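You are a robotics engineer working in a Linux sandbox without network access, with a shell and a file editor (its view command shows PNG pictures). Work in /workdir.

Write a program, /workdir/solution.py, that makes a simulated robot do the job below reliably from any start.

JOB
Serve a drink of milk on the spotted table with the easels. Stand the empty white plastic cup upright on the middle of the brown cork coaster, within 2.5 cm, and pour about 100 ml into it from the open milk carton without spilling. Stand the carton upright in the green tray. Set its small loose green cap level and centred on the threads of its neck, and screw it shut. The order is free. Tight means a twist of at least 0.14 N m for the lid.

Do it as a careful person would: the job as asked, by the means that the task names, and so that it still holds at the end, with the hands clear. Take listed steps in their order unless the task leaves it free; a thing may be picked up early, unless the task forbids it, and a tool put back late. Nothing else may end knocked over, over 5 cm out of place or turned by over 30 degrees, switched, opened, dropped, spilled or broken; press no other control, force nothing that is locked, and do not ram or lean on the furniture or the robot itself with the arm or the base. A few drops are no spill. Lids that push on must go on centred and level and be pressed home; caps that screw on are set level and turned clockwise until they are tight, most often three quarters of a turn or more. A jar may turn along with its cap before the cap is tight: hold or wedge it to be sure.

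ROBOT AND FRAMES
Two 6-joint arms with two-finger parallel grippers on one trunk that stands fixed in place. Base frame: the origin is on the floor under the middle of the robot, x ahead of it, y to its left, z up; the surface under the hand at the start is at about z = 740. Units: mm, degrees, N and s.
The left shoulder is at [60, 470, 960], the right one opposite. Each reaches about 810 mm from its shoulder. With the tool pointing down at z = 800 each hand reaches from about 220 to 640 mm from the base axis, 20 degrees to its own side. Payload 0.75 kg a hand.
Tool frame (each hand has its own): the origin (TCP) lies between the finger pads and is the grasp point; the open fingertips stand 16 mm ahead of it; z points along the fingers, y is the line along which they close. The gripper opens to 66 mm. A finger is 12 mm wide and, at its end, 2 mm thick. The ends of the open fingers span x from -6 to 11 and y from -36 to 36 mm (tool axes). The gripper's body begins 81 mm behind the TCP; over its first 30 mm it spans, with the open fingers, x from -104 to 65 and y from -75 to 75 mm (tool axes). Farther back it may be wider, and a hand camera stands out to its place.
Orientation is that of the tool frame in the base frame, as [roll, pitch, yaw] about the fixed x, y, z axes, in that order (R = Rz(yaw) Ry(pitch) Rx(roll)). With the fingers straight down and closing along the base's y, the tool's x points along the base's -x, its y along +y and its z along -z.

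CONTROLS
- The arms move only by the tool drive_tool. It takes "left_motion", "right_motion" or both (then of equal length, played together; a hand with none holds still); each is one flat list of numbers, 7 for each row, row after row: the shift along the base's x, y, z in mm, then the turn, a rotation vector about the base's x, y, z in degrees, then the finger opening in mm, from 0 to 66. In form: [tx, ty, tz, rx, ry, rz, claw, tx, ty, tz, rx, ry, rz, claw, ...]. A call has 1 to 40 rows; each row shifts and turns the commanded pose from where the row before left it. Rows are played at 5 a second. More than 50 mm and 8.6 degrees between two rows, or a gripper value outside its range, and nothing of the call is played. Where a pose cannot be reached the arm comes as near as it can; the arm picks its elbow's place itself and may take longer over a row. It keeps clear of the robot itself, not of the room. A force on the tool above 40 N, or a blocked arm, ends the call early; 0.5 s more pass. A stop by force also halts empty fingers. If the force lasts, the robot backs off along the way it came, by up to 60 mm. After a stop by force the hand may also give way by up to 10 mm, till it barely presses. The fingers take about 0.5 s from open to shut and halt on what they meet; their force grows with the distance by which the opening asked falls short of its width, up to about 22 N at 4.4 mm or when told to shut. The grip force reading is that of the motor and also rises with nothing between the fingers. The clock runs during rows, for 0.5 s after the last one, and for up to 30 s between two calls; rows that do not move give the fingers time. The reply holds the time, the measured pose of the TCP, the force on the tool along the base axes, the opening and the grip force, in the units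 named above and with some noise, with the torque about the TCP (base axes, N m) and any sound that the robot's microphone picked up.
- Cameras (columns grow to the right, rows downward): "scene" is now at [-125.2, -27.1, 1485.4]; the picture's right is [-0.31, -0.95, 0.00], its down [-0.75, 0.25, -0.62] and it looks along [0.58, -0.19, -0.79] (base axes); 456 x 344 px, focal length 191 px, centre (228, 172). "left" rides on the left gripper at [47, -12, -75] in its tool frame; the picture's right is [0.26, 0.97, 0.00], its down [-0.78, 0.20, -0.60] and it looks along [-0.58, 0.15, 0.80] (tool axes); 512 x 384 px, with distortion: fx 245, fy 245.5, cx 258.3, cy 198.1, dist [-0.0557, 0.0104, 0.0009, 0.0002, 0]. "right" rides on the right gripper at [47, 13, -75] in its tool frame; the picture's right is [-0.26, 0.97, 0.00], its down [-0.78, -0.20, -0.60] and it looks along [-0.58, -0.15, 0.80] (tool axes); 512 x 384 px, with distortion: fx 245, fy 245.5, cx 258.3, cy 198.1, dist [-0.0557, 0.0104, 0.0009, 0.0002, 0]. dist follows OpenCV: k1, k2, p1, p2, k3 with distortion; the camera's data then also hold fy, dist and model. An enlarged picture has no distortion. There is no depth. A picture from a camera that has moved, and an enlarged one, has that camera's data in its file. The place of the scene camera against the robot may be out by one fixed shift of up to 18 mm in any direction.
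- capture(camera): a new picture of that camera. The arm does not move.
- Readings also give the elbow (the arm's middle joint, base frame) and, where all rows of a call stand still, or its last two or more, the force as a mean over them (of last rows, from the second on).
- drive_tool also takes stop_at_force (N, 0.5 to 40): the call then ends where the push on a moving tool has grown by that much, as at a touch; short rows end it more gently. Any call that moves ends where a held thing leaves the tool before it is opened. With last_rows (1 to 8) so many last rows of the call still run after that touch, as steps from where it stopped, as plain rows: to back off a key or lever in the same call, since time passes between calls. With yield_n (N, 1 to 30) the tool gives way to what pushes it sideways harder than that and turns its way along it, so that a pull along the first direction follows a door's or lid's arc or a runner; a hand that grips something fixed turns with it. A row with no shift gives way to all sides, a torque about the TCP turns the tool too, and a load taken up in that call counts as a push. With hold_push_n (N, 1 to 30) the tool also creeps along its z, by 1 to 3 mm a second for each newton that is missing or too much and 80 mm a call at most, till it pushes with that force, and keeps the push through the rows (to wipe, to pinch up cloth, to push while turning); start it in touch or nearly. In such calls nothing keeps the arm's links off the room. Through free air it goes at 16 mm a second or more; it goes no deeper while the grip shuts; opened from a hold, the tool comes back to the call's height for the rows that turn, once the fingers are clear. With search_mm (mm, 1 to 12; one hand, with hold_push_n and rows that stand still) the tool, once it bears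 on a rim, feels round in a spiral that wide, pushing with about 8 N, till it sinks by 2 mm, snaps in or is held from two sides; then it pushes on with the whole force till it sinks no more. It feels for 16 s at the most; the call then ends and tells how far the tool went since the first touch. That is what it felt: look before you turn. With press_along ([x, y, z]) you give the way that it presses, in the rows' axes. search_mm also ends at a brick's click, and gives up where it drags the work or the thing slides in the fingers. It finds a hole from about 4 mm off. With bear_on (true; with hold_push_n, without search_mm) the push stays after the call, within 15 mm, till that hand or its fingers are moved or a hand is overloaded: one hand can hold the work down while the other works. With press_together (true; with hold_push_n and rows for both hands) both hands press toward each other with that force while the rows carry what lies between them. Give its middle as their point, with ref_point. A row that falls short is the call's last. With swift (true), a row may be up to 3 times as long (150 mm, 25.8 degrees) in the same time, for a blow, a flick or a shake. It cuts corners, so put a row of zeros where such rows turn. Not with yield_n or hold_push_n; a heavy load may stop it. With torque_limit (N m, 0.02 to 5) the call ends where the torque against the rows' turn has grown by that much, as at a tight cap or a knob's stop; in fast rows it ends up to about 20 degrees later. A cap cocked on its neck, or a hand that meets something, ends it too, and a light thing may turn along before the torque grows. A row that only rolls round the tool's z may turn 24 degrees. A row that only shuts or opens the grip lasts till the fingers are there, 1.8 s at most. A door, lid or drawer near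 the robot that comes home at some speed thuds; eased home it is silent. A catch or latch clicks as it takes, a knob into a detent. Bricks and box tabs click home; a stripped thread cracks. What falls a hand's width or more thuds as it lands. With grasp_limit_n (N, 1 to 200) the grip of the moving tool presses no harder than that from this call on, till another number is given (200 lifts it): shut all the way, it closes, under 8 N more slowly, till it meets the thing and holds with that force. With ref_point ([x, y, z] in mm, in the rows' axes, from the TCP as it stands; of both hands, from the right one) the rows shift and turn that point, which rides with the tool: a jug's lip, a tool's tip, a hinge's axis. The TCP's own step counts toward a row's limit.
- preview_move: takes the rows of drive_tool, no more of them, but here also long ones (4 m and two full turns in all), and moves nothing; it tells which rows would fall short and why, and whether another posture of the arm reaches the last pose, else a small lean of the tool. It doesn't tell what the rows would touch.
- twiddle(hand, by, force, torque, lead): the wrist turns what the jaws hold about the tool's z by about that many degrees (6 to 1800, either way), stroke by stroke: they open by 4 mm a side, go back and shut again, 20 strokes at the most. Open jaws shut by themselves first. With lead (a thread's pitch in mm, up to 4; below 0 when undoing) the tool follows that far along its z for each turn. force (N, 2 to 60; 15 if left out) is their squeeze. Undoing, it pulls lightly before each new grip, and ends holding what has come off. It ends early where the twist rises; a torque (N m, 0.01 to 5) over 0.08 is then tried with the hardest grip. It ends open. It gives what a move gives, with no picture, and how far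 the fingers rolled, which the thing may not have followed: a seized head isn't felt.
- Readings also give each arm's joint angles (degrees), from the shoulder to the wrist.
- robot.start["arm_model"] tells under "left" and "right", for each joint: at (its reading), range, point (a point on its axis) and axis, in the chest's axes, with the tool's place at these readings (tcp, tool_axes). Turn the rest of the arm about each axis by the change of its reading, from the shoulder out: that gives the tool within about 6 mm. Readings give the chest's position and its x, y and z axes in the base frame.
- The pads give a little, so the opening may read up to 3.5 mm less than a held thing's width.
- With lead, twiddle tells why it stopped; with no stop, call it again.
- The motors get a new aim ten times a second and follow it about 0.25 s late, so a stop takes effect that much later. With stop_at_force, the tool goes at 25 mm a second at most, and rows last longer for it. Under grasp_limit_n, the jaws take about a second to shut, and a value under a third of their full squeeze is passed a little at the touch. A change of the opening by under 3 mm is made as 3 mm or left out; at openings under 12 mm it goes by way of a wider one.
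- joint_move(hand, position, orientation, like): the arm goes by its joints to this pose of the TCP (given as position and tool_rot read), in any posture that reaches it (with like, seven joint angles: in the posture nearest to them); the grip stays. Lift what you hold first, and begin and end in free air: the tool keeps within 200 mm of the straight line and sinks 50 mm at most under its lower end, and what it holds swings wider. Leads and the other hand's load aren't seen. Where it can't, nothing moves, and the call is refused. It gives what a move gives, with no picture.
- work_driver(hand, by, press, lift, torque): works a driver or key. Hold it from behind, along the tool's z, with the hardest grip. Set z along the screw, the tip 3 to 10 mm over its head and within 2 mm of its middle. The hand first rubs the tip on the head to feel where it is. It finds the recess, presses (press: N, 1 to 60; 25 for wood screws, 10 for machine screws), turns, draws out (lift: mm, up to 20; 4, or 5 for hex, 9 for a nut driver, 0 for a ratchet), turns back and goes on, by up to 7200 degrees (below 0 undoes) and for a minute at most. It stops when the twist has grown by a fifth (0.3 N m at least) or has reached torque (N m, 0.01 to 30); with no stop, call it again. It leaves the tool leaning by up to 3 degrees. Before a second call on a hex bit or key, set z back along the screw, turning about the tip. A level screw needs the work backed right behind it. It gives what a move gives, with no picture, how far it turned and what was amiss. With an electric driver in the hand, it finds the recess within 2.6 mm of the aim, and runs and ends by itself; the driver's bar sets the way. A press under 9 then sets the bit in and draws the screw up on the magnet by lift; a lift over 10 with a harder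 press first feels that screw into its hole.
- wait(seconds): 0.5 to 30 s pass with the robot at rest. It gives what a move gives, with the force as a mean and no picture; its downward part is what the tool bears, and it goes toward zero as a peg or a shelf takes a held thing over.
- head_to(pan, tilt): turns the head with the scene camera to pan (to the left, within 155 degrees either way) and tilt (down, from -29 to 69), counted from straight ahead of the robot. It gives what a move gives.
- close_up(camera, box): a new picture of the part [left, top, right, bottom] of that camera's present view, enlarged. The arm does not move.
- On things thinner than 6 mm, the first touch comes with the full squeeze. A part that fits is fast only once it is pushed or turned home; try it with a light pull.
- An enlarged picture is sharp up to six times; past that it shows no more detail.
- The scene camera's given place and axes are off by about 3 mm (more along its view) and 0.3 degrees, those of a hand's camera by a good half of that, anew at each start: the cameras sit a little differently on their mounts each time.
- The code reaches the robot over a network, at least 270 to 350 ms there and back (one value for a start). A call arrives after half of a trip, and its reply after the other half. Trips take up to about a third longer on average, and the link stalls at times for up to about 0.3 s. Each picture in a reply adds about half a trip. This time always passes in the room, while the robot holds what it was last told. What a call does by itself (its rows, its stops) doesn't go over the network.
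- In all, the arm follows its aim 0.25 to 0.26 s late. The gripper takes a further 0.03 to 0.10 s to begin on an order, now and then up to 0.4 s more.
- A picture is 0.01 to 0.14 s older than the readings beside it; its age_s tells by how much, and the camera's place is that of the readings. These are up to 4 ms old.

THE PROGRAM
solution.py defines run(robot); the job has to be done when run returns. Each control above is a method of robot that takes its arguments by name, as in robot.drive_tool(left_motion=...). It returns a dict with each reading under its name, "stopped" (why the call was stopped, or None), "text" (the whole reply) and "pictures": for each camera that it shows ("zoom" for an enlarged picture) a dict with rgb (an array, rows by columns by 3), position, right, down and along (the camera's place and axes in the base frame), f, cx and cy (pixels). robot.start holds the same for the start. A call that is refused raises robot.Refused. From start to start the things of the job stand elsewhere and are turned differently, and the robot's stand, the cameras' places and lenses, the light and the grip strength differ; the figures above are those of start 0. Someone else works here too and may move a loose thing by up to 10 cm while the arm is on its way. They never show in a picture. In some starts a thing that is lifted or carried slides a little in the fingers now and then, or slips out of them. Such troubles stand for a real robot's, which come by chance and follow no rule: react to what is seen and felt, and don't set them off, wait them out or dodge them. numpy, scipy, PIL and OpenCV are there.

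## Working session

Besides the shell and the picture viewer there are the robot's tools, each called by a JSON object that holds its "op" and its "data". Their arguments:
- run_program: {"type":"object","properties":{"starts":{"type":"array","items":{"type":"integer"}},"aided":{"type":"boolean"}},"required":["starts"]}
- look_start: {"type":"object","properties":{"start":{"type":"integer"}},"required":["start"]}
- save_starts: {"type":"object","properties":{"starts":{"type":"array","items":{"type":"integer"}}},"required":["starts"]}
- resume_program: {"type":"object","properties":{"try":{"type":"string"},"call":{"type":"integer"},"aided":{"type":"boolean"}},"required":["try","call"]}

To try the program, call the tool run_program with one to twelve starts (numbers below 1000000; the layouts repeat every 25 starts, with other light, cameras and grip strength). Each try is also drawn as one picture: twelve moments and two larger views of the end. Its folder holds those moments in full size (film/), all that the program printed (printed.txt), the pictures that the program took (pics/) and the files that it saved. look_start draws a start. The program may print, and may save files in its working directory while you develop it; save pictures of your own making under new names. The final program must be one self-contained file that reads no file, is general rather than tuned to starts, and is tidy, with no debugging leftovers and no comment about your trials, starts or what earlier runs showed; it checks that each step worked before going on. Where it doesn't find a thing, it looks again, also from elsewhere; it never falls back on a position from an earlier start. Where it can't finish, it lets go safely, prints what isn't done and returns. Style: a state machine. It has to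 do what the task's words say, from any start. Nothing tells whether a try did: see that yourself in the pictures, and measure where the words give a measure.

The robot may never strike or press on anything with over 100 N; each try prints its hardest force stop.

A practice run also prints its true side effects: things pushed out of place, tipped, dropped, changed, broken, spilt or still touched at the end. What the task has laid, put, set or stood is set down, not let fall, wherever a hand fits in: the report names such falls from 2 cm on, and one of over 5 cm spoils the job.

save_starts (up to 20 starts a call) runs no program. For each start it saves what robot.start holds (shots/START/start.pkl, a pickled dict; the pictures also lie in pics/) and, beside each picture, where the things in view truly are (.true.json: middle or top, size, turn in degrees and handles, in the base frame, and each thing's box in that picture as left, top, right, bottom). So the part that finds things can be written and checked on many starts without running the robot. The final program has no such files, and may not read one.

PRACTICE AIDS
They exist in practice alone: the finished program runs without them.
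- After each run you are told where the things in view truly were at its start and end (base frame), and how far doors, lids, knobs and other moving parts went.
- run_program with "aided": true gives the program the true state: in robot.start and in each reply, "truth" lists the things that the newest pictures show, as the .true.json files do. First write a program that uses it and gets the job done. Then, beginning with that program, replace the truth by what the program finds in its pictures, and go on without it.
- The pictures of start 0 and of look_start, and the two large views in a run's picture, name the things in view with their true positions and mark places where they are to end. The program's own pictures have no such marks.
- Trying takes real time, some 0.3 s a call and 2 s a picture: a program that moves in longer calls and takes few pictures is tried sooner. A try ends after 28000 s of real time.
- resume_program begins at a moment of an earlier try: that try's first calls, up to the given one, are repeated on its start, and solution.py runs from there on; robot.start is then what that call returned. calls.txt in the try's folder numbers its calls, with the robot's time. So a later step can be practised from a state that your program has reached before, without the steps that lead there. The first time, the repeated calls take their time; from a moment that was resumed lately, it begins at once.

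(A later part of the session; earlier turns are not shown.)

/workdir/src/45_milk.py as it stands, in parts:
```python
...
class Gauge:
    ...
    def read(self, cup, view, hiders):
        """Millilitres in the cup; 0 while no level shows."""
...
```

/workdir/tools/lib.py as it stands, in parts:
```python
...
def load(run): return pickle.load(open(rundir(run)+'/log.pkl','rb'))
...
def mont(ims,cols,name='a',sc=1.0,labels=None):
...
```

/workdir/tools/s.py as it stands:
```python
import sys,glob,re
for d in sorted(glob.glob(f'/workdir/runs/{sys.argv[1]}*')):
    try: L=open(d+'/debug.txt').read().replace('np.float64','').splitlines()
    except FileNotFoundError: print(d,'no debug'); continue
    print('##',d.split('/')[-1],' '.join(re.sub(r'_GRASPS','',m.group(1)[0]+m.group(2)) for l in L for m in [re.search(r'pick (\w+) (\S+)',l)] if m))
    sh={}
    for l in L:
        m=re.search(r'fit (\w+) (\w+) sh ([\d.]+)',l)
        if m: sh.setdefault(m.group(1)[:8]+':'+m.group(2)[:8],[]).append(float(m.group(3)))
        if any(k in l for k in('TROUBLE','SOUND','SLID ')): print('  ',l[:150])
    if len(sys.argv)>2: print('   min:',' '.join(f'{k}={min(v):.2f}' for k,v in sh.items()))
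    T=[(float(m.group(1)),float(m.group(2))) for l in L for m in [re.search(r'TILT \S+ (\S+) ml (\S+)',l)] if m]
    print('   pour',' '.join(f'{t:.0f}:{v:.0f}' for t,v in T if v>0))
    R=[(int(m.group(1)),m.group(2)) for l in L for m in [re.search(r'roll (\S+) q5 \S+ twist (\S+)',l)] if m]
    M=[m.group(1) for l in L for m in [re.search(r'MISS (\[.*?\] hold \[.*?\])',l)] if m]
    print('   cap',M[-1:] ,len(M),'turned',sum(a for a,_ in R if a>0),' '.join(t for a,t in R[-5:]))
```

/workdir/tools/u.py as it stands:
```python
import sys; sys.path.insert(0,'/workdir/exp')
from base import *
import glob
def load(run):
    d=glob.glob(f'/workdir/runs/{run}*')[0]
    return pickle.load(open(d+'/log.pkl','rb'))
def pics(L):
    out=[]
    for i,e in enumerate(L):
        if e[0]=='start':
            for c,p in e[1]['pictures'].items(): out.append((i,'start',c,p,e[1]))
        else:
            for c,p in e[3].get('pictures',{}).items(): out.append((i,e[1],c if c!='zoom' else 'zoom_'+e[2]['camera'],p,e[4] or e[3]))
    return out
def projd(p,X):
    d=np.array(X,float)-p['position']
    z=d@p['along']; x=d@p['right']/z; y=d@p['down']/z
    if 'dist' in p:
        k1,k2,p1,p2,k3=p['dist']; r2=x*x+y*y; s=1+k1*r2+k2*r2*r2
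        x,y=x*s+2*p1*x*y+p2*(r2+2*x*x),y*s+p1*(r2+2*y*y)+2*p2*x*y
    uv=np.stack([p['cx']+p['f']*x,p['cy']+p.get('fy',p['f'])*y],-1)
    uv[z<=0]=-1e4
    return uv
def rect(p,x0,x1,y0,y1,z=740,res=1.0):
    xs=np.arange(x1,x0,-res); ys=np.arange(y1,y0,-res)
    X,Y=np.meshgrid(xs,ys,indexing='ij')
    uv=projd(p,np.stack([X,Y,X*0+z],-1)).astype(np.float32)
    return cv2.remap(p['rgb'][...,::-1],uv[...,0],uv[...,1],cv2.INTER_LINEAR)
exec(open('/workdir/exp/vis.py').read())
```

View /workdir/runs/045_start136/film.png

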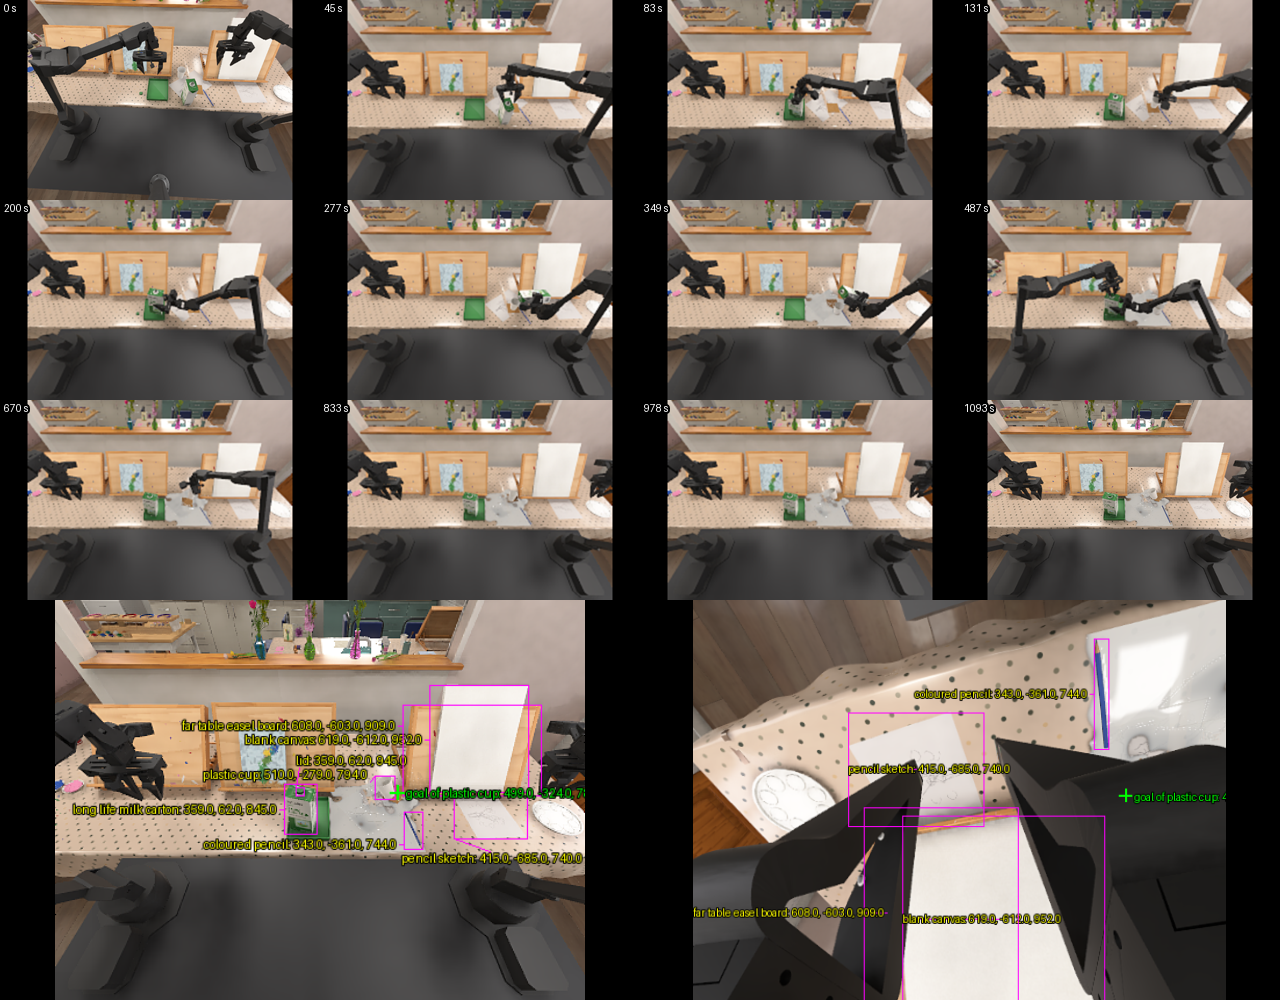

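```bash
cd /workdir; sed -n 255,290p runs/045_start136/debug.txt | cut -c1-210; cat > /tmp/v.py <<'EOF'
exec(open('/workdir/tools/lib.py').read())
L=load(sys.argv[1]); a,b=int(sys.argv[2]),int(sys.argv[3]); n=0; ims=[];lab=[]
for e in L[1:]:
    if e[0]=='cmd': continue
    n+=1
    if a<=n<=b:
        for c,p in e[3].get('pictures',{}).items():
            if len(sys.argv)<6 or c in sys.argv[5].split(','): ims.append(cv2.resize(p['rgb'],(456,344))); lab.append(f'{n} {c}')
mont(ims,int(sys.argv[4]),labels=lab)
EOF
cp /tmp/v.py tools/fr.py; python tools/fr.py 045_start136 157 170 3 zoom,right; ls runs/045_start136; grep -n -E "^16[2-8]" runs/045_start136/calls.txt | cut -c1-400
```

```text
[159 286]   go r [ 410.7 -376.6  885.5] gap [-0.6 -0.5 -0.   0.   0.   0. ] calls 1 open 60.3 F [ 1.3  2.3 -5.4]
[160 286]   fit CARTON_BODY loadpou sh 0.43 d [0.2 0.  0.  0.  0.  0.1] mid [ 415.8 -376.5  885.3] -1 95 true ([406.0, -376.0, 887.0], 180.0, 95)
[161 286]   fit CARTON g sh 0.55 d [ 0.9  1.   0.1 -0.1  0.2  0.2] mid [ 416.3 -375.5  885.1] -1 95 true ([406.0, -376.0, 887.0], 180.0, 95)
[161 286]   fit CARTON g sh 0.56 d [ 1.1  6.8 -0.7 -0.1  0.2  0.2] mid [ 416.6 -375.6  884.8] -1 95 true ([406.0, -376.0, 887.0], 180.0, 95)
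[161 286]   fit CARTON g sh 0.55 d [ 0.7 -5.7  1.1 -0.1  0.2  0.2] mid [ 416.  -375.2  885.6] -1 95 true ([406.0, -376.0, 887.0], 180.0, 95)
[161 286]   fit CARTON g sh 0.11 d [ 0.1 -1.3  0.4  0.   0.   0. ] mid [ 415.9 -390.7  886.8] -1 95 true ([406.0, -376.0, 887.0], 180.0, 95)
[161 286]   fit CARTON g sh 0.10 d [-1.  -2.  -0.5 -0.   0.   0.1] mid [ 414.5 -364.5  883.5] -1 95 true ([406.0, -376.0, 887.0], 180.0, 95)
[161 286]   fit CARTON g sh 0.09 d [ 0.3  0.2  0.2  0.  -0.  -0. ] mid [ 416.1 -396.2  887.2] -1 95 true ([406.0, -376.0, 887.0], 180.0, 95)
[161 286]   refit 0.55 [0.3 0.1 1. ]
[161 286]   TILT 95.0 94.9 ml 0.0
[162 290]   go r [ 410.7 -376.3  886.5] gap [ 0.8 -0.5  0.6  0.2  0.1 -0.1] calls 1 open 60.3 F [-3.1 -1.4 -2.3]
[163 290]   fit CARTON_BODY loadpou sh 0.45 d [0.2 0.  0.1 0.  0.  0.1] mid [ 414.6 -376.1  885.6] -1 96 true ([405.0, -375.0, 887.0], 180.0, 96)
[164 290]   fit CARTON g sh 0.54 d [ 0.9  0.8  0.2 -0.1  0.2  0.2] mid [ 415.  -375.2  885.7] -1 96 true ([405.0, -375.0, 888.0], 180.0, 96)
[164 290]   fit CARTON g sh 0.55 d [ 1.1  6.6 -0.7 -0.1  0.2  0.2] mid [ 415.3 -375.4  885.3] -1 96 true ([405.0, -375.0, 888.0], 180.0, 96)
[164 290]   fit CARTON g sh 0.53 d [ 0.6 -5.9  1.3 -0.1  0.2  0.2] mid [ 414.8 -375.1  886. ] -1 96 true ([405.0, -375.0, 888.0], 180.0, 96)
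[164 290]   fit CARTON g sh 0.08 d [ 1.4 -0.7  1.2  0.  -0.  -0.1] mid [ 416.1 -389.7  888.1] -2 96 true ([405.0, -375.0, 888.0], 180.0, 96)
[164 290]   fit CARTON g sh 0.07 d [-1.  -3.1 -0.2 -0.   0.   0.1] mid [ 413.3 -365.2  883.8] -1 96 true ([405.0, -375.0, 888.0], 180.0, 96)
[164 290]   fit CARTON g sh 0.12 d [-0.2  0.7 -0.2 -0.   0.   0. ] mid [ 414.3 -395.3  887.4] -1 96 true ([405.0, -375.0, 888.0], 180.0, 96)
[164 290]   refit 0.54 [ 0.1 -0.1  0.8]
[164 290]   TILT 95.9 96.0 ml 37.4
[165 290]    TRUTH MOVED plastic cup [406.0, -271.0, 786.0] -> [398.0, -300.0, 787.0] 66.0 3
[165 293]   go r [ 410.7 -376.1  887. ] gap [-0.3  1.6  0.5  0.2  0.   0. ] calls 1 open 60.3 F [-2.  -2.5 -7.7]
[166 293]    TRUTH MOVED plastic cup [398.0, -300.0, 787.0] -> [384.0, -304.0, 793.0] 125.0 16
[166 293]   fit CARTON_BODY loadpou sh 0.44 d [0.3 0.  0.1 0.  0.  0.1] mid [ 415.8 -378.1  886.3] -2 97 true ([406.0, -377.0, 888.0], 179.0, 97)
[167 293]    TRUTH MOVED plastic cup [384.0, -304.0, 793.0] -> [370.0, -296.0, 787.0] 158.0 2
[167 293]    TRUTH MOVED cork coaster back [411.0, -271.0, 743.0] -> [432.0, -278.0, 743.0] 166.0 0
[167 293]   fit CARTON g sh 0.57 d [ 0.9  1.1  0.3 -0.1  0.2  0.1] mid [ 416.4 -377.1  886.2] -2 97 true ([406.0, -377.0, 888.0], 179.0, 97)
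[167 293]   fit CARTON g sh 0.57 d [ 1.2  6.9 -0.6 -0.1  0.2  0.1] mid [ 416.7 -377.2  886. ] -2 97 true ([406.0, -377.0, 888.0], 179.0, 97)
[167 293]   fit CARTON g sh 0.57 d [ 0.7 -5.8  1.4 -0.1  0.2  0.1] mid [ 416.3 -376.9  886.5] -2 97 true ([406.0, -377.0, 888.0], 179.0, 97)
[167 293]   fit CARTON g sh 0.09 d [ 0.3 -2.7  0.8  0.  -0.  -0. ] mid [ 416.  -393.7  888.5] -2 97 true ([406.0, -377.0, 888.0], 179.0, 97)
[167 293]   fit CARTON g sh 0.07 d [-1.4 -3.7 -0.5 -0.1  0.   0.2] mid [ 413.9 -367.9  884. ] -2 97 true ([406.0, -377.0, 888.0], 179.0, 97)
[167 293]   fit CARTON g sh 0.10 d [-0.4  1.1 -0.5  0.   0.   0.1] mid [ 415.  -396.9  887.9] -2 97 true ([406.0, -377.0, 888.0], 179.0, 97)
[167 293]   refit 0.57 [ 0.5 -0.2  1. ]
[167 293]   TILT 96.4 96.6 ml 32.5
[168 293]    TRUTH MOVED plastic cup [370.0, -296.0, 787.0] -> [369.0, -291.0, 782.0] 99.0 0
[168 293]    TRUTH MOVED cork coaster back [432.0, -278.0, 743.0] -> [454.0, -272.0, 742.0] -179.0 0
calls.txt
cp_11_stage_carton.pkl
cp_208_take_cap.pkl
cp_225_stand_carton.pkl
cp_245_seat_cap.pkl
cp_267_screw_cap.pkl
cp_26_set_carton.pkl
cp_291_let_go.pkl
cp_297_survey.pkl
cp_319_take_cup.pkl
cp_329_set_cup.pkl
cp_341_recover.pkl
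cp_343_survey.pkl
cp_347_set_cup.pkl
cp_34_let_go.pkl
cp_359_let_go.pkl
cp_362_survey.pkl
cp_377_take_cup.pkl
cp_37_survey.pkl
cp_390_set_cup.pkl
cp_405_let_go.pkl
cp_408_survey.pkl
cp_417_take_cup.pkl
cp_427_set_cup.pkl
cp_438_let_go.pkl
cp_441_survey.pkl
cp_44_take_cup.pkl
cp_453_take_cup.pkl
cp_463_set_cup.pkl
cp_474_let_go.pkl
cp_477_survey.pkl
cp_486_take_cup.pkl
cp_496_set_cup.pkl
cp_507_let_go.pkl
cp_510_survey.pkl
cp_526_recover.pkl
cp_528_survey.pkl
cp_53_set_cup.pkl
cp_542_recover.pkl
cp_544_survey.pkl
cp_558_recover.pkl
cp_560_survey.pkl
cp_574_recover.pkl
cp_576_survey.pkl
cp_590_recover.pkl
cp_592_wind_up.pkl
cp_62_let_go.pkl
cp_65_survey.pkl
cp_71_take_carton.pkl
cp_87_pour.pkl
debug.txt
film
film.png
log.pkl
pics
printed.txt
solution.py
162:162 289.8 s drive_tool
163:163 290.2 s capture
164:164 290.8 s close_up
165:165 293.1 s drive_tool
166:166 293.5 s capture
167:167 294.1 s close_up
168:168 296.4 s drive_tool
```

View /workdir/view/a.png

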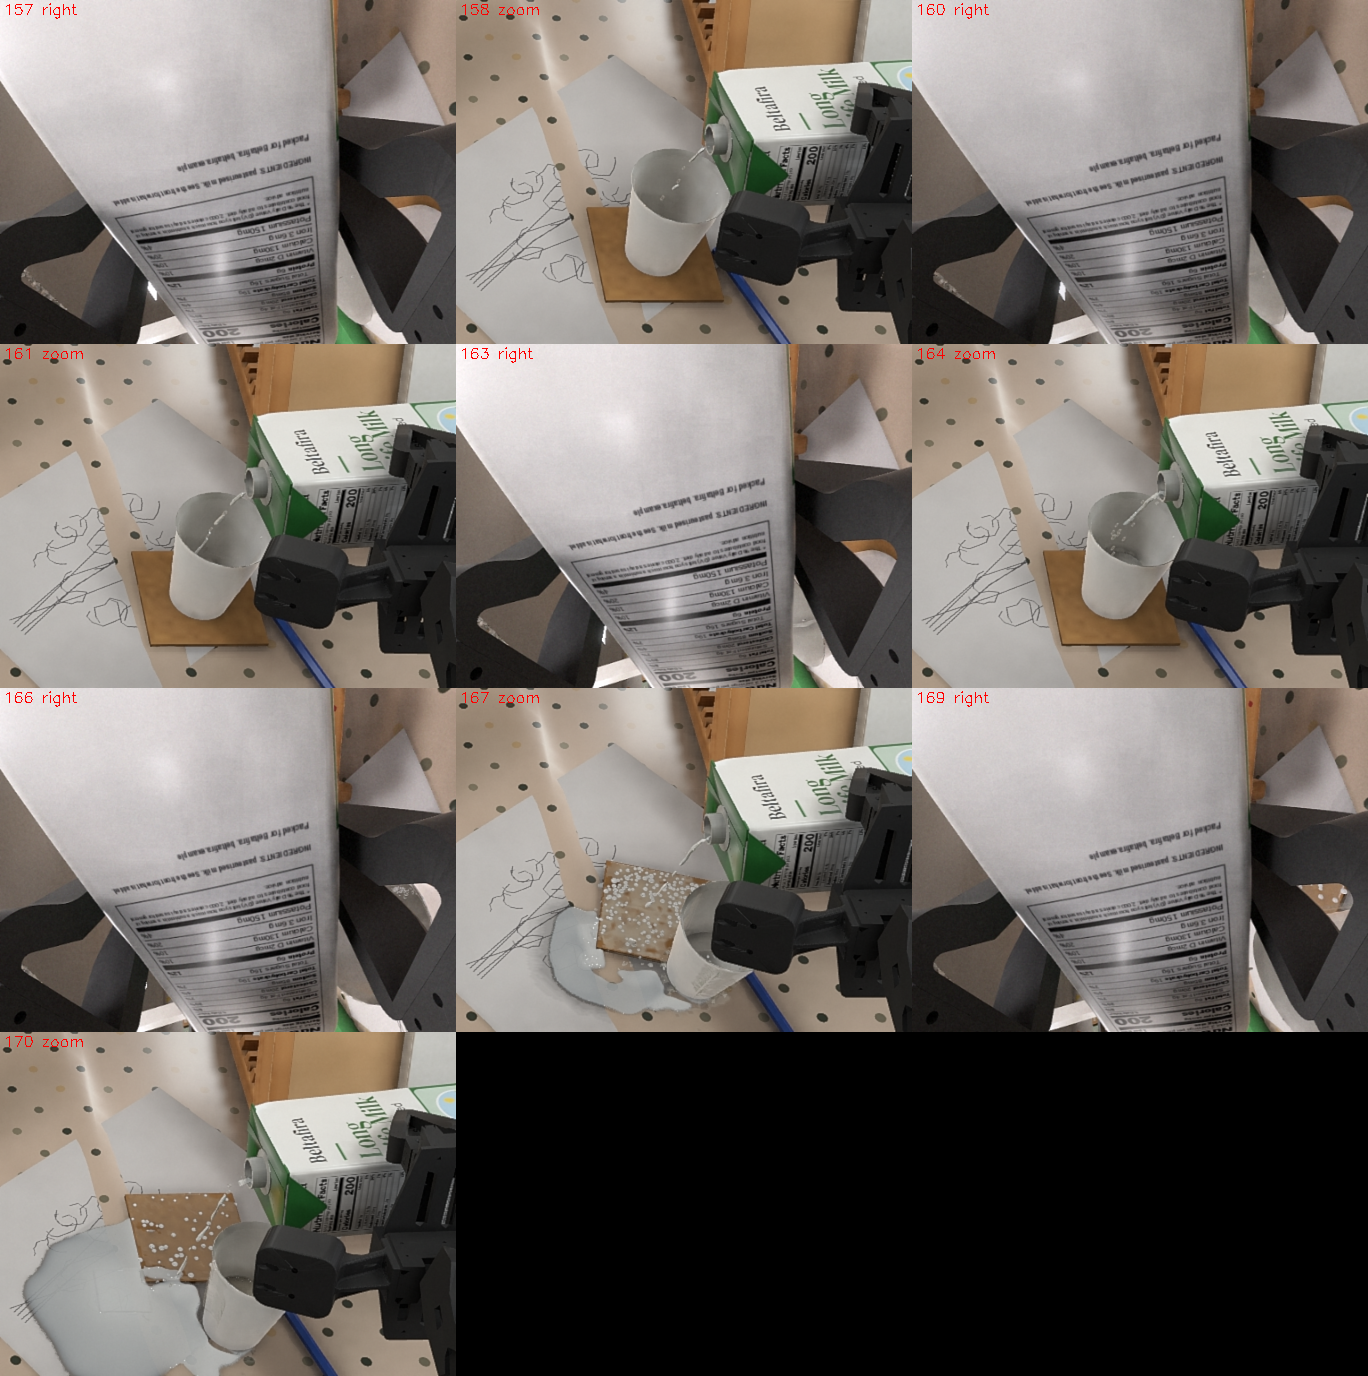

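```bash
cd /workdir; cat > tools/cupmove.py <<'EOF'
import glob,pickle,sys,numpy as np
np.set_printoptions(precision=0,suppress=True,linewidth=220)
for d in sorted(sum((glob.glob(f'/workdir/runs/{a}*') for a in sys.argv[1:]),[])):
    try: L=pickle.load(open(d+'/log.pkl','rb'))
    except Exception: continue
    T={};rows=[]
    for e in L:
        r=e[1] if e[0]=='start' else e[3] if e[0]!='cmd' else None
        if r is not None:
            for t in r.get('truth',[]): T[t['name']]=t
        elif e[1]=='pour' and 'plastic cup' in T:
            c,k=T['plastic cup'],T['cork coaster back']; rows.append([*c['centre'],c['yaw'],c.get('tilt',0),*k['centre'],k['yaw'],e[3][3]])
    if not rows: continue
    R=np.array(rows,float); d0=R-R[0]; mv=np.hypot(d0[:,0],d0[:,1]); km=np.hypot(d0[:,5],d0[:,6]); ya=abs((d0[:,3]+180)%360-180)
    s=int(d.split('start')[-1]); i=np.argmax((mv>1.5)|(ya>2))
    print(d.split('/')[-1],'L',s%25,'cup',R[0,:3],'off',R[0,:2]-R[0,5:7],'kz',R[0,7],'| move %.0f yaw %.0f tilt %.0f coaster %.0f'%(mv.max(),ya.max(),R[:,4].max(),km.max()), ('at ml %.0f'%R[i,9]) if i else '')
EOF
python tools/cupmove.py 03 04
```

```text
033_start1 L 1 cup [ 406. -133.  786.] off [3. 4.] kz 742.0 | move 34 yaw 15 tilt 0 coaster 7 at ml 18
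033_start10 L 10 cup [ 389. -156.  786.] off [ 1. -6.] kz 742.0 | move 17 yaw 7 tilt 0 coaster 2 at ml 0
033_start15 L 15 cup [ 524. -147.  786.] off [8. 1.] kz 742.0 | move 1 yaw 0 tilt 0 coaster 1 
033_start5 L 5 cup [ 250. -242.  786.] off [-3. -3.] kz 742.0 | move 4 yaw 1 tilt 0 coaster 2 at ml 32
033_start7 L 7 cup [ 318. -249.  786.] off [3. 0.] kz 742.0 | move 1 yaw 0 tilt 0 coaster 1 
034_start1 L 1 cup [ 406. -133.  786.] off [3. 4.] kz 742.0 | move 1 yaw 1 tilt 0 coaster 6 
035_start10 L 10 cup [ 389. -156.  786.] off [ 1. -6.] kz 742.0 | move 51 yaw 91 tilt 2 coaster 47 at ml 21
036_start4 L 4 cup [ 417. -101.  786.] off [2. 7.] kz 742.0 | move 1 yaw 1 tilt 0 coaster 1 
038_start10 L 10 cup [ 391. -143.  786.] off [-2.  7.] kz 742.0 | move 1 yaw 1 tilt 0 coaster 1 
039_start11 L 11 cup [ 417. -269.  786.] off [ 2. -1.] kz 742.0 | move 1 yaw 0 tilt 0 coaster 0 
039_start14 L 14 cup [ 306. -220.  786.] off [-5. -1.] kz 742.0 | move 2 yaw 2 tilt 0 coaster 2 at ml 52
039_start20 L 20 cup [ 441. -263.  786.] off [-5.  6.] kz 742.0 | move 1 yaw 0 tilt 0 coaster 2 
039_start23 L 23 cup [ 355. -141.  786.] off [0. 1.] kz 742.0 | move 1 yaw 0 tilt 0 coaster 1 
039_start6 L 6 cup [ 358. -269.  786.] off [-6. -1.] kz 742.0 | move 1 yaw 1 tilt 0 coaster 1 
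041_start13 L 13 cup [ 308. -205.  786.] off [-4. -7.] kz 742.0 | move 2 yaw 0 tilt 0 coaster 2 at ml 12
041_start17 L 17 cup [ 352. -136.  786.] off [ 0. -2.] kz 742.0 | move 1 yaw 1 tilt 0 coaster 1 
041_start18 L 18 cup [ 295. -181.  786.] off [-3.  5.] kz 742.0 | move 2 yaw 1 tilt 0 coaster 1 at ml 28
041_start19 L 19 cup [ 395. -212.  786.] off [ 0. -1.] kz 742.0 | move 2 yaw 0 tilt 0 coaster 1 at ml 43
041_start21 L 21 cup [ 296. -262.  786.] off [-1. -2.] kz 742.0 | move 0 yaw 0 tilt 0 coaster 0 
041_start22 L 22 cup [ 422. -218.  786.] off [3. 0.] kz 742.0 | move 1 yaw 1 tilt 0 coaster 1 
043_start14 L 14 cup [ 312. -220.  786.] off [2. 0.] kz 742.0 | move 1 yaw 1 tilt 0 coaster 1 
043_start24 L 24 cup [ 314. -207.  786.] off [ 0. -3.] kz 742.0 | move 1 yaw 1 tilt 0 coaster 1 
044_start0 L 0 cup [ 245. -226.  786.] off [-1.  1.] kz 742.0 | move 1 yaw 0 tilt 0 coaster 0 
044_start1 L 1 cup [ 399. -142.  786.] off [ 2. -1.] kz 742.0 | move 2 yaw 1 tilt 0 coaster 3 at ml 0
044_start2 L 2 cup [ 265. -185.  786.] off [ 3. -4.] kz 742.0 | move 0 yaw 0 tilt 0 coaster 0 
044_start24 L 24 cup [ 318. -209.  786.] off [  0. -12.] kz 742.0 | move 3 yaw 0 tilt 0 coaster 4 at ml 0
044_start3 L 3 cup [ 406. -246.  786.] off [ 7. -6.] kz 742.0 | move 2 yaw 1 tilt 0 coaster 1 at ml 53
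044_start4 L 4 cup [ 418. -108.  786.] off [ 3. -1.] kz 742.0 | move 3 yaw 0 tilt 0 coaster 1 at ml 24
044_start5 L 5 cup [ 249. -243.  786.] off [-2.  0.] kz 742.0 | move 3 yaw 1 tilt 0 coaster 3 at ml 12
044_start7 L 7 cup [ 311. -249.  786.] off [-3. -2.] kz 742.0 | move 1 yaw 0 tilt 0 coaster 0 
045_start1 L 1 cup [ 401. -143.  786.] off [ 5. -2.] kz 742.0 | move 1 yaw 0 tilt 0 coaster 1 
045_start131 L 6 cup [ 360. -266.  786.] off [-1.  3.] kz 742.0 | move 2 yaw 0 tilt 0 coaster 1 at ml 46
045_start133 L 8 cup [ 376. -199.  786.] off [2. 0.] kz 742.0 | move 0 yaw 0 tilt 0 coaster 0 
045_start134 L 9 cup [ 450. -156.  786.] off [5. 2.] kz 742.0 | move 2 yaw 0 tilt 0 coaster 1 at ml 38
045_start135 L 10 cup [ 388. -148.  786.] off [0. 1.] kz 742.0 | move 1 yaw 0 tilt 0 coaster 1 
045_start136 L 11 cup [ 405. -270.  786.] off [-1.  0.] kz 742.0 | move 44 yaw 98 tilt 2 coaster 48 at ml 32
045_start137 L 12 cup [428. -88. 786.] off [1. 2.] kz 742.0 | move 0 yaw 0 tilt 0 coaster 0 
045_start141 L 16 cup [420. -75. 786.] off [12.  0.] kz 742.0 | move 1 yaw 0 tilt 0 coaster 1 
045_start142 L 17 cup [ 352. -134.  786.] off [0. 1.] kz 742.0 | move 1 yaw 0 tilt 0 coaster 1 
045_start148 L 23 cup [ 354. -142.  786.] off [-1.  0.] kz 742.0 | move 5 yaw 0 tilt 0 coaster 3 at ml 18
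```

```bash
cd /workdir; python tools/s.py 045; grep -n -E "==|TROUBLE|TRUTH|STOP|TILT|LOAD|pick|pour |ALIGN" runs/045_start137/debug.txt | cut -c1-200 | head -100
```

```text
## 045_start1 rRIM[0] rSIDE[1] lCAP[0]
   [181 288]   LOAD carton slide 12.1 SLID tilt 65 [437.3 -34.3 881.9] ([435.0, -46.0, 884.0], 158.0, 65)
   [194 314]   LOAD cap slide 2.5 SLID tilt 0 [371.5 149.2 970.1] ([372.0, 139.0, 971.0], 117.0, 3)
   pour 99:28 99:44 100:61 100:74 101:88 101:90 87:95 87:95
   cap ['[-0.4  0.3  5.1] hold [-0.7  0.1 19.5]'] 3 turned 265 -0.05 0.08 0.19 0.22 0.3
## 045_start131 rTOP[1] rRIM[4] rSIDE[0] lCAP[0]
   [92 196]   LOAD carton slide 10.6 SLID tilt 1 [316.9  18.6 936.7] ([323.0, 22.0, 936.0], 76.0, 1)
   [96 208]   LOAD carton slide 10.6 SLID tilt 65 [ 330.6 -386.3  933.3] ([337.0, -380.0, 934.0], -3.0, 65)
   [212 357]   LOAD cap slide 2.2 SLID tilt 1 [ 314.5  236.  1020.1] ([321.0, 240.0, 1022.0], 115.0, 0)
   [216 363]   LOAD carton slide 10.6 SLID tilt 65 [ 337.  -375.1  930.5] ([343.0, -369.0, 931.0], -4.0, 65)
   [220 376]   LOAD carton slide 11.0 SLID tilt 2 [300.2  20.1 948.1] ([308.0, 25.0, 947.0], 75.0, 2)
   [228 388]   LOAD cap slide 2.2 SLID tilt 1 [ 315.   236.2 1021.4] ([322.0, 240.0, 1023.0], 115.0, 1)
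   [230 394]   LOAD cap slide 2.2 SLID tilt 0 [299.4  21.6 973.2] ([307.0, 26.0, 976.0], 116.0, 0)
   pour 96:19 98:32 99:46 100:75 100:88 100:99 86:99 86:99
   cap ['[0.1 0.2 5.2] hold [ 0.7  0.  16.9]'] 3 turned 271 0.06 -0.01 0.17 0.3 0.31
## 045_start133 rTOP[1] rRIM[0] rSIDE[1] lCAP[0]
   [93 203]   LOAD carton slide 9.2 SLID tilt 66 [ 438.8 -280.2  921.2] ([445.0, -284.0, 924.0], -139.0, 66)
   pour 97:28 98:45 98:61 99:79 99:93 85:95 85:95
   cap ['[-0.2  0.6  4.5] hold [ 1.4 -0.1 16.6]'] 3 turned 271 0.07 0.07 0.1 0.23 0.32
## 045_start134 rTOP[1] rTOP[1] rRIM[0] rSIDE[0] lCAP[0]
   [33 80]   LOAD carton slide 29.8 SLID tilt 0 [353.8 -48.5 841.1] ([355.0, -45.0, 842.0], -124.0, 0)
   [38 91] !! TROUBLE the carton did not come up with the hand
   [131 280]   LOAD carton slide 10.2 SLID tilt 3 [320.5 -82.  851.6] ([324.0, -72.0, 850.0], -103.0, 1)
   pour 98:30 98:38 100:67 100:80 99:86 100:97 85:90 86:90
   cap ['[-0.4  0.6  5. ] hold [-0.6 -0.1 17.4]'] 3 turned 271 0.04 0.05 0.15 0.26 0.27
## 045_start135 rTOP[0] rRIM[4] rSIDE[1] rSIDE[1] rSIDE[1] rSIDE[1] rSIDE[1] lCAP[0]
   [99 220]   LOAD carton slide 9.5 SLID tilt 1 [285.2 -12.2 941.4] ([275.0, -4.0, 943.0], -91.0, 1)
   [102 230]   LOAD carton slide 14.4 SLID tilt 65 [436.3 -49.8 915.9] ([423.0, -42.0, 921.0], 159.0, 65)
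   [105 233]   LOAD carton slide 14.4 SLID tilt 65 [436.2 -49.7 915.8] ([423.0, -42.0, 921.0], 159.0, 65)
   [108 243]   LOAD carton slide 9.6 SLID tilt 1 [282.2  -7.7 888.9] ([272.0, 1.0, 891.0], -90.0, 0)
   [151 338]   LOAD carton slide 14.4 SLID tilt 66 [437.6 -48.8 915.3] ([424.0, -41.0, 920.0], 158.0, 66)
   [154 341]   LOAD carton slide 14.4 SLID tilt 66 [437.7 -48.6 915.6] ([424.0, -40.0, 920.0], 158.0, 66)
   [157 351]   LOAD carton slide 9.8 SLID tilt 0 [282.9  -2.6 890.4] ([273.0, 6.0, 892.0], -91.0, 0)
   [194 430]   LOAD carton slide 8.9 SLID tilt 0 [283.2   0.  942.2] ([274.0, 8.0, 941.0], -91.0, 0)
   [197 440]   LOAD carton slide 15.9 SLID tilt 66 [437.9 -48.7 917.7] ([424.0, -41.0, 921.0], 158.0, 65)
   [200 443]   LOAD carton slide 15.9 SLID tilt 66 [437.8 -48.7 917.7] ([424.0, -41.0, 921.0], 158.0, 65)
   [203 453]   LOAD carton slide 9.8 SLID tilt 1 [282.5   0.  890. ] ([274.0, 8.0, 891.0], -90.0, 0)
   [243 542]   LOAD carton slide 14.6 SLID tilt 66 [437.  -49.3 913.6] ([424.0, -41.0, 918.0], 158.0, 65)
   [246 546]   LOAD carton slide 14.6 SLID tilt 66 [437.  -49.2 913.7] ([424.0, -41.0, 918.0], 158.0, 65)
   [249 554]   LOAD carton slide 11.6 SLID tilt 0 [349.7 135.8 893.4] ([339.0, 142.0, 896.0], -120.0, 1)
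   [292 649]   LOAD carton slide 11.2 SLID tilt 66 [453.4 -58.9 886.6] ([443.0, -51.0, 890.0], 149.0, 67)
   [411 802]   LOAD carton slide 11.2 SLID tilt 65 [450.1 -67.3 917.1] ([440.0, -59.0, 921.0], 150.0, 65)
   pour 98:34 98:49 99:66 100:80 100:90 86:91 86:91
   cap ['[-0.3  0.4  5. ] hold [ 0.5  0.1 18.4]'] 3 turned 272 0.21 0.02 0.2 0.3 0.32
## 045_start136 rTOP[0] rRIM[4] rSIDE[0] lCAP[0] rRIM[4] rRIM[4] rRIM[4] rRIM[0] rRIM[4]
   [91 202]   LOAD carton slide 9.3 SLID tilt 0 [363.6  28.6 903.9] ([353.0, 27.0, 906.0], -105.0, 1)
   [233 396]   LOAD carton slide 8.7 SLID tilt 65 [ 419.1 -373.5  928. ] ([409.0, -373.0, 929.0], -172.0, 64)
   [237 409]   LOAD carton slide 22.1 SLID tilt 1 [363.7  61.8 933.7] ([352.0, 60.0, 937.0], -104.0, 5)
   [341 595] !! TROUBLE the coaster has been moved
   [526 935] !! TROUBLE the cup can't be found
   [542 974] !! TROUBLE the cup can't be found
   [558 1012] !! TROUBLE the cup can't be found
   [574 1051] !! TROUBLE the cup can't be found
   [590 1090] !! TROUBLE the cup can't be found
   pour 96:37 97:32 97:32 98:32 99:32 101:32 102:32 104:32 105:32 107:32 108:32 110:32 109:32 96:32 96:32
   cap ['[0.4 1.  3. ] hold [ 1.6 -0.  16.8]'] 3 turned 362 0.06 0.11 0.21 0.26 0.31
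## 045_start137 lSIDE[2] rRIM[2] rSIDE[1] lCAP[0]
   [245 422]   LOAD carton slide 11.4 SLID tilt 66 [ 458.5 -195.9  917.9] ([472.0, -191.0, 921.0], 146.0, 72)
   [248 429]   LOAD carton slide 11.4 SLID tilt 1 [437.7 187.6 959.2] ([448.0, 206.0, 956.0], -135.0, 46)
   [258 449] !! TROUBLE the carton does not stand as it should
   [277 494] !! TROUBLE the carton can't be found
   [282 500]   LOAD cap slide 2.4 SLID tilt 0 [ 436.2  387.5 1018.4] ([423.0, 391.0, 1020.0], 115.0, 0)
   [291 523] !! TROUBLE the carton can't be found
   [294 526]   LOAD cap slide 2.4 SLID tilt 0 [ 436.7  387.8 1019.4] ([424.0, 392.0, 1021.0], 116.0, 0)
   [296 529]   LOAD cap slide 2.4 SLID tilt 0 [ 436.4  387.8 1021.3] ([423.0, 392.0, 1023.0], 116.0, 0)
   [305 552] !! TROUBLE the carton can't be found
   [308 555]   LOAD cap slide 2.4 SLID tilt 0 [ 435.9  387.7 1021.6] ([423.0, 392.0, 1023.0], 116.0, 0)
   [310 558]   LOAD cap slide 2.4 SLID tilt 0 [ 433.7  388.7 1019.7] ([421.0, 393.0, 1022.0], 116.0, 0)
   [319 580] !! TROUBLE the carton can't be found
   [322 584]   LOAD cap slide 2.4 SLID tilt 0 [ 435.6  387.9 1021.7] ([423.0, 392.0, 1024.0], 116.0, 0)
   [324 586]   LOAD cap slide 2.4 SLID tilt 0 [ 436.1  387.6 1021.2] ([423.0, 392.0, 1023.0], 115.0, 0)
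   [333 609] !! TROUBLE the carton can't be found
   [336 612]   LOAD cap slide 2.4 SLID tilt 0 [ 436.   387.4 1022.4] ([423.0, 391.0, 1024.0], 115.0, 0)
   [338 615]   LOAD cap slide 2.4 SLID tilt 0 [ 435.4  387.7 1020.3] ([423.0, 392.0, 1022.0], 116.0, 0)
   [341 619]   LOAD cap slide 2.4 SLID tilt 0 [ 435.5  387.4 1020.4] ([423.0, 391.0, 1022.0], 116.0, 0)
   [343 626]   LOAD cap slide 2.4 SLID tilt 0 [411.4 314.6 765.4] ([399.0, 318.0, 767.0], -180.0, 0)
   pour 
   cap [] 0 turned 0 
## 045_start140 lSIDE[1] rRIM[0] rRIM[1] rRIM[0] rRIM[2] rRIM[1] rRIM[4] rRIM[3] rRIM[5]
   [58 135] !! TROUBLE the cup is not in front of the hand
   [73 161] !! TROUBLE the cup is not in front of the hand
   [88 186] !! TROUBLE the cup is not in front of the hand
   [107 219] !! TROUBLE the cup is not in front of the hand
   [122 246] !! TROUBLE the cup is not in front of the hand
   [137 271] !! TROUBLE the cup is not in front of the hand
   [152 297] !! TROUBLE the cup is not in front of the hand
   pour 
   cap [] 0 turned 0 
## 045_start141 rRIM[0] rSIDE[2] lCAP[0] rSIDE[1]
   [228 395]   LOAD cap slide 3.1 SLID tilt 0 [ 410.8  383.2 1020.3] ([421.0, 390.0, 1022.0], 116.0, 0)
   [230 398]   LOAD cap slide 3.1 SLID tilt 0 [ 411.9  384.1 1020.6] ([422.0, 391.0, 1023.0], 116.0, 0)
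   [235 405]   LOAD carton slide 10.2 SLID tilt 0 [360.   39.3 876.5] ([369.0, 47.0, 879.0], 32.0, 0)
   [238 412]   LOAD carton slide 13.0 SLID tilt 1 [395.9 167.4 888.9] ([406.0, 174.0, 889.0], 75.0, 1)
   [246 424]   LOAD cap slide 3.1 SLID tilt 0 [ 411.7  383.4 1020.9] ([422.0, 390.0, 1023.0], 116.0, 0)
   [248 431]   LOAD cap slide 3.1 SLID tilt 0 [398.8 166.9 973.1] ([409.0, 174.0, 975.0], 115.0, 0)
   pour 98:19 99:40 99:59 99:70 100:80 100:89 100:95 86:97 86:97
   cap ['[-0.   0.4  5.1] hold [ 1.2  0.  18.8]'] 3 turned 271 0.05 0.06 0.17 0.29 0.28
## 045_start142 rTOP[4] rRIM[4] rSIDE[1] lCAP[0]
   [93 213]   LOAD carton slide 9.9 SLID tilt 0 [385.   -4.8 980.6] ([377.0, 4.0, 982.0], 16.0, 0)
   [96 220]   LOAD carton slide 12.1 SLID tilt 65 [ 378.1 -255.2  978.3] ([371.0, -246.0, 979.0], 16.0, 65)
   [207 359]   LOAD carton slide 12.1 SLID tilt 65 [ 377.5 -247.4 1051.2] ([370.0, -238.0, 1052.0], 16.0, 64)
   [210 368]   LOAD carton slide 15.6 SLID tilt 2 [ 334.4  147.6 1065.2] ([326.0, 154.0, 1066.0], 90.0, 1)
   pour 96:23 98:30 100:86 100:102 86:103 86:103
   cap ['[0.1 0.5 4.7] hold [ 0.1 -0.  16.4]'] 6 turned 271 0.06 0.1 -0.07 0.25 0.3
## 045_start145 
   [22 49] !! TROUBLE the cup can't be found
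   [38 86] !! TROUBLE the cup can't be found
   [54 122] !! TROUBLE the cup can't be found
   [70 158] !! TROUBLE the cup can't be found
   [86 195] !! TROUBLE the cup can't be found
   [102 232] !! TROUBLE the cup can't be found
   pour 
   cap [] 0 turned 0 
## 045_start148 rRIM[5] rSIDE[1] lCAP[0]
   [186 322]   LOAD cap slide 2.5 SLID tilt 0 [402.8 121.9 968.2] ([395.0, 127.0, 971.0], 115.0, 0)
   pour 95:18 96:40 97:61 97:72 97:85 97:94 82:95 83:95
   cap ['[-0.   0.3  5.2] hold [ 0.3  0.1 17.4]'] 3 turned 266 0.08 0.08 0.21 0.29 0.33
1:[0 0] == begin cpu 1
18:[11 7] == stage_carton cpu 9
19:[11 7]   pick left SIDE_GRASPS[2] yaw -97 merit 11 [  29.4   55.3   64.5   72.3   58.3 -109. ]
32:[22 70] == set_carton cpu 63
39:[27 80]   ALIGN [-0.4  2.7  0. ]
40:[27 80]   LOAD carton slide 3.6  tilt 0 [453.1  41.5 857.3] ([441.0, 46.0, 857.0], -97.0, 0)
45:[30 85]   LOAD carton slide 1.5  tilt 0 [386.6  32.8 870.3] ([377.0, 37.0, 868.0], -135.0, 1)
52:[34 94] == let_go cpu 64
56:[37 102] == survey cpu 64
63:[43 108] == take_cup cpu 64
64:[43 108]   pick right RIM_GRASPS[2] yaw 58 merit 23 [ 36.6  53.   56.6   2.1  49.5 156.1]
74:[52 133] == set_cup cpu 65
80:[56 138]   LOAD cup slide -0.5  tilt 1 [ 605.7 -104.3  804.8] ([594.0, -100.0, 804.0], -68.0, 3)
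83:[58 143]   LOAD cup slide -0.5  tilt 1 [438.  -94.3 805.6] ([426.0, -89.0, 804.0], -27.0, 3)
90:[62 151] == let_go cpu 66
94:[65 158] == survey cpu 66
102:[71 164] == take_carton cpu 66
103:[71 164]   pick right SIDE_GRASPS[1] yaw 46 merit 21 [ 64.2  41.1 106.8  26.2 -43.1 -14.2]
116:[85 196]    TRUTH MOVED long life milk carton [379.0, 36.0, 842.0] -> [385.0, 50.0, 842.0] -124.0 0
119:[86 201] == pour cpu 71
129:[90 209]   LOAD carton slide 0.7  tilt 0 [381.2  29.8 948.1] ([391.0, 54.0, 934.0], -135.0, 47)
138:[93 216]   LOAD carton slide 0.7  tilt 65 [ 458.6 -195.3  921. ] ([478.0, -198.0, 916.0], 146.0, 71)
140:[94 216]   pour Pour(merit=np.float64(20.609756097560975), bonus=np.float64(7.53398479759926), heading=100, side=90, ready=array([ 58.6,  33.5, 121.9,  68.9, -73.3, -90.1]))
149:[97 221]   TILT 66.0 65.5 ml 0.0
158:[100 226]   TILT 77.0 77.0 ml 0.0
167:[103 230]   TILT 77.9 78.0 ml 0.0
176:[106 233]   TILT 78.8 78.9 ml 0.0
185:[109 237]   TILT 79.7 79.6 ml 0.0
194:[112 240]   TILT 80.6 81.0 ml 0.0
203:[115 244]   TILT 81.5 81.5 ml 0.0
212:[118 247]   TILT 82.4 82.6 ml 0.0
221:[121 250]   TILT 83.3 83.4 ml 0.0
230:[124 254]   TILT 84.2 84.2 ml 0.0
240:[127 257]   TILT 85.1 85.1 ml 0.0
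250:[130 260]   TILT 86.0 86.2 ml 0.0
260:[133 264]   TILT 86.9 86.9 ml 0.0
270:[136 267]   TILT 87.8 88.2 ml 0.0
280:[139 270]   TILT 88.7 89.0 ml 0.0
290:[142 274]   TILT 89.6 89.8 ml 0.0
300:[145 277]   TILT 90.5 90.9 ml 0.0
310:[148 280]   TILT 91.4 91.5 ml 0.0
320:[151 284]   TILT 92.3 92.8 ml 0.0
330:[154 287]   TILT 93.2 93.3 ml 0.0
340:[157 291]   TILT 94.1 94.0 ml 0.0
350:[160 294]   TILT 95.0 95.3 ml 0.0
360:[163 297]   TILT 95.9 95.7 ml 0.0
370:[166 301]   TILT 96.8 96.9 ml 0.0
380:[169 304]   TILT 97.7 97.4 ml 0.0
390:[172 308]   TILT 98.6 99.1 ml 0.0
400:[175 311]   TILT 99.5 99.6 ml 0.0
410:[178 314]   TILT 100.4 100.9 ml 0.0
420:[181 318]   TILT 101.3 101.5 ml 0.0
430:[184 321]   TILT 102.2 102.2 ml 0.0
440:[187 324]   TILT 103.1 103.4 ml 0.0
451:[190 328]   TILT 104.0 104.2 ml 0.0
462:[193 331]   TILT 104.9 104.7 ml 0.0
473:[196 335]   TILT 105.8 105.6 ml 0.0
483:[199 339]   TILT 106.7 106.5 ml 0.0
493:[202 342]   TILT 107.6 107.6 ml 0.0
503:[205 346]   TILT 108.5 108.7 ml 0.0
513:[208 349]   TILT 109.4 109.4 ml 0.0
523:[211 352]   TILT 110.0 110.3 ml 0.0
533:[214 357]   TILT 96.0 95.8 ml 0.0
543:[218 364]   TILT 96.0 95.9 ml 0.0
554:[221 368]   TILT 103.0 103.1 ml 0.0
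556:[222 375] == take_cap cpu 82
558:[223 375]   pick left CAP_GRASPS[0] yaw 80 merit 25 [ 24.1  28.2 115.1  -0.   36.6 103.8]
568:[237 402] == stand_carton cpu 83
573:[239 405]   LOAD cap slide 0.7  tilt 0 [414.3 315.3 767.9] ([402.0, 320.0, 768.0], -180.0, 0)
577:[241 411]   LOAD cap slide 0.7  tilt 0 [ 433.   387.6 1020.8] ([420.0, 392.0, 1021.0], 116.0, 0)
587:[245 422]   LOAD carton slide 11.4 SLID tilt 66 [ 458.5 -195.9  917.9] ([472.0, -191.0, 921.0], 146.0, 72)
595:[248 429]   LOAD carton slide 11.4 SLID tilt 1 [437.7 187.6 959.2] ([448.0, 206.0, 956.0], -135.0, 46)
606:[257 440]    TRUTH MOVED long life milk carton [450.0, 207.0, 844.0] -> [464.0, 235.0, 805.0] -91.0 81
609:[258 449] !! TROUBLE the carton does not stand as it should
610:[258 449] == recover cpu 91
615:[261 452]   LOAD cap slide 0.7  tilt 0 [ 433.3  387.1 1021.7] ([421.0, 392.0, 1022.0], 116.0, 0)
619:[263 455]   LOAD cap slide 0.7  tilt 0 [ 434.4  388.4 1021.2] ([422.0, 393.0, 1021.0], 116.0, 0)
620:[264 457] == survey cpu 92
630:[277 494] !! TROUBLE the carton can't be found
631:[277 494] == recover cpu 96
636:[280 497]   LOAD cap slide 0.7  tilt 0 [ 435.6  388.  1022.9] ([423.0, 393.0, 1023.0], 116.0, 0)
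641:[282 500]   LOAD cap slide 2.4 SLID tilt 0 [ 436.2  387.5 1018.4] ([423.0, 391.0, 1020.0], 115.0, 0)
642:[283 502] == survey cpu 97
650:[291 523] !! TROUBLE the carton can't be found
651:[291 523] == recover cpu 100
656:[294 526]   LOAD cap slide 2.4 SLID tilt 0 [ 436.7  387.8 1019.4] ([424.0, 392.0, 1021.0], 116.0, 0)
660:[296 529]   LOAD cap slide 2.4 SLID tilt 0 [ 436.4  387.8 1021.3] ([423.0, 392.0, 1023.0], 116.0, 0)
661:[297 531] == survey cpu 101
669:[305 552] !! TROUBLE the carton can't be found
670:[305 552] == recover cpu 105
675:[308 555]   LOAD cap slide 2.4 SLID tilt 0 [ 435.9  387.7 1021.6] ([423.0, 392.0, 1023.0], 116.0, 0)
679:[310 558]   LOAD cap slide 2.4 SLID tilt 0 [ 433.7  388.7 1019.7] ([421.0, 393.0, 1022.0], 116.0, 0)
680:[311 560] == survey cpu 106
688:[319 580] !! TROUBLE the carton can't be found
689:[319 580] == recover cpu 109
694:[322 584]   LOAD cap slide 2.4 SLID tilt 0 [ 435.6  387.9 1021.7] ([423.0, 392.0, 1024.0], 116.0, 0)
698:[324 586]   LOAD cap slide 2.4 SLID tilt 0 [ 436.1  387.6 1021.2] ([423.0, 392.0, 1023.0], 115.0, 0)
699:[325 588] == survey cpu 110
707:[333 609] !! TROUBLE the carton can't be found
708:[333 609] == recover cpu 113
```

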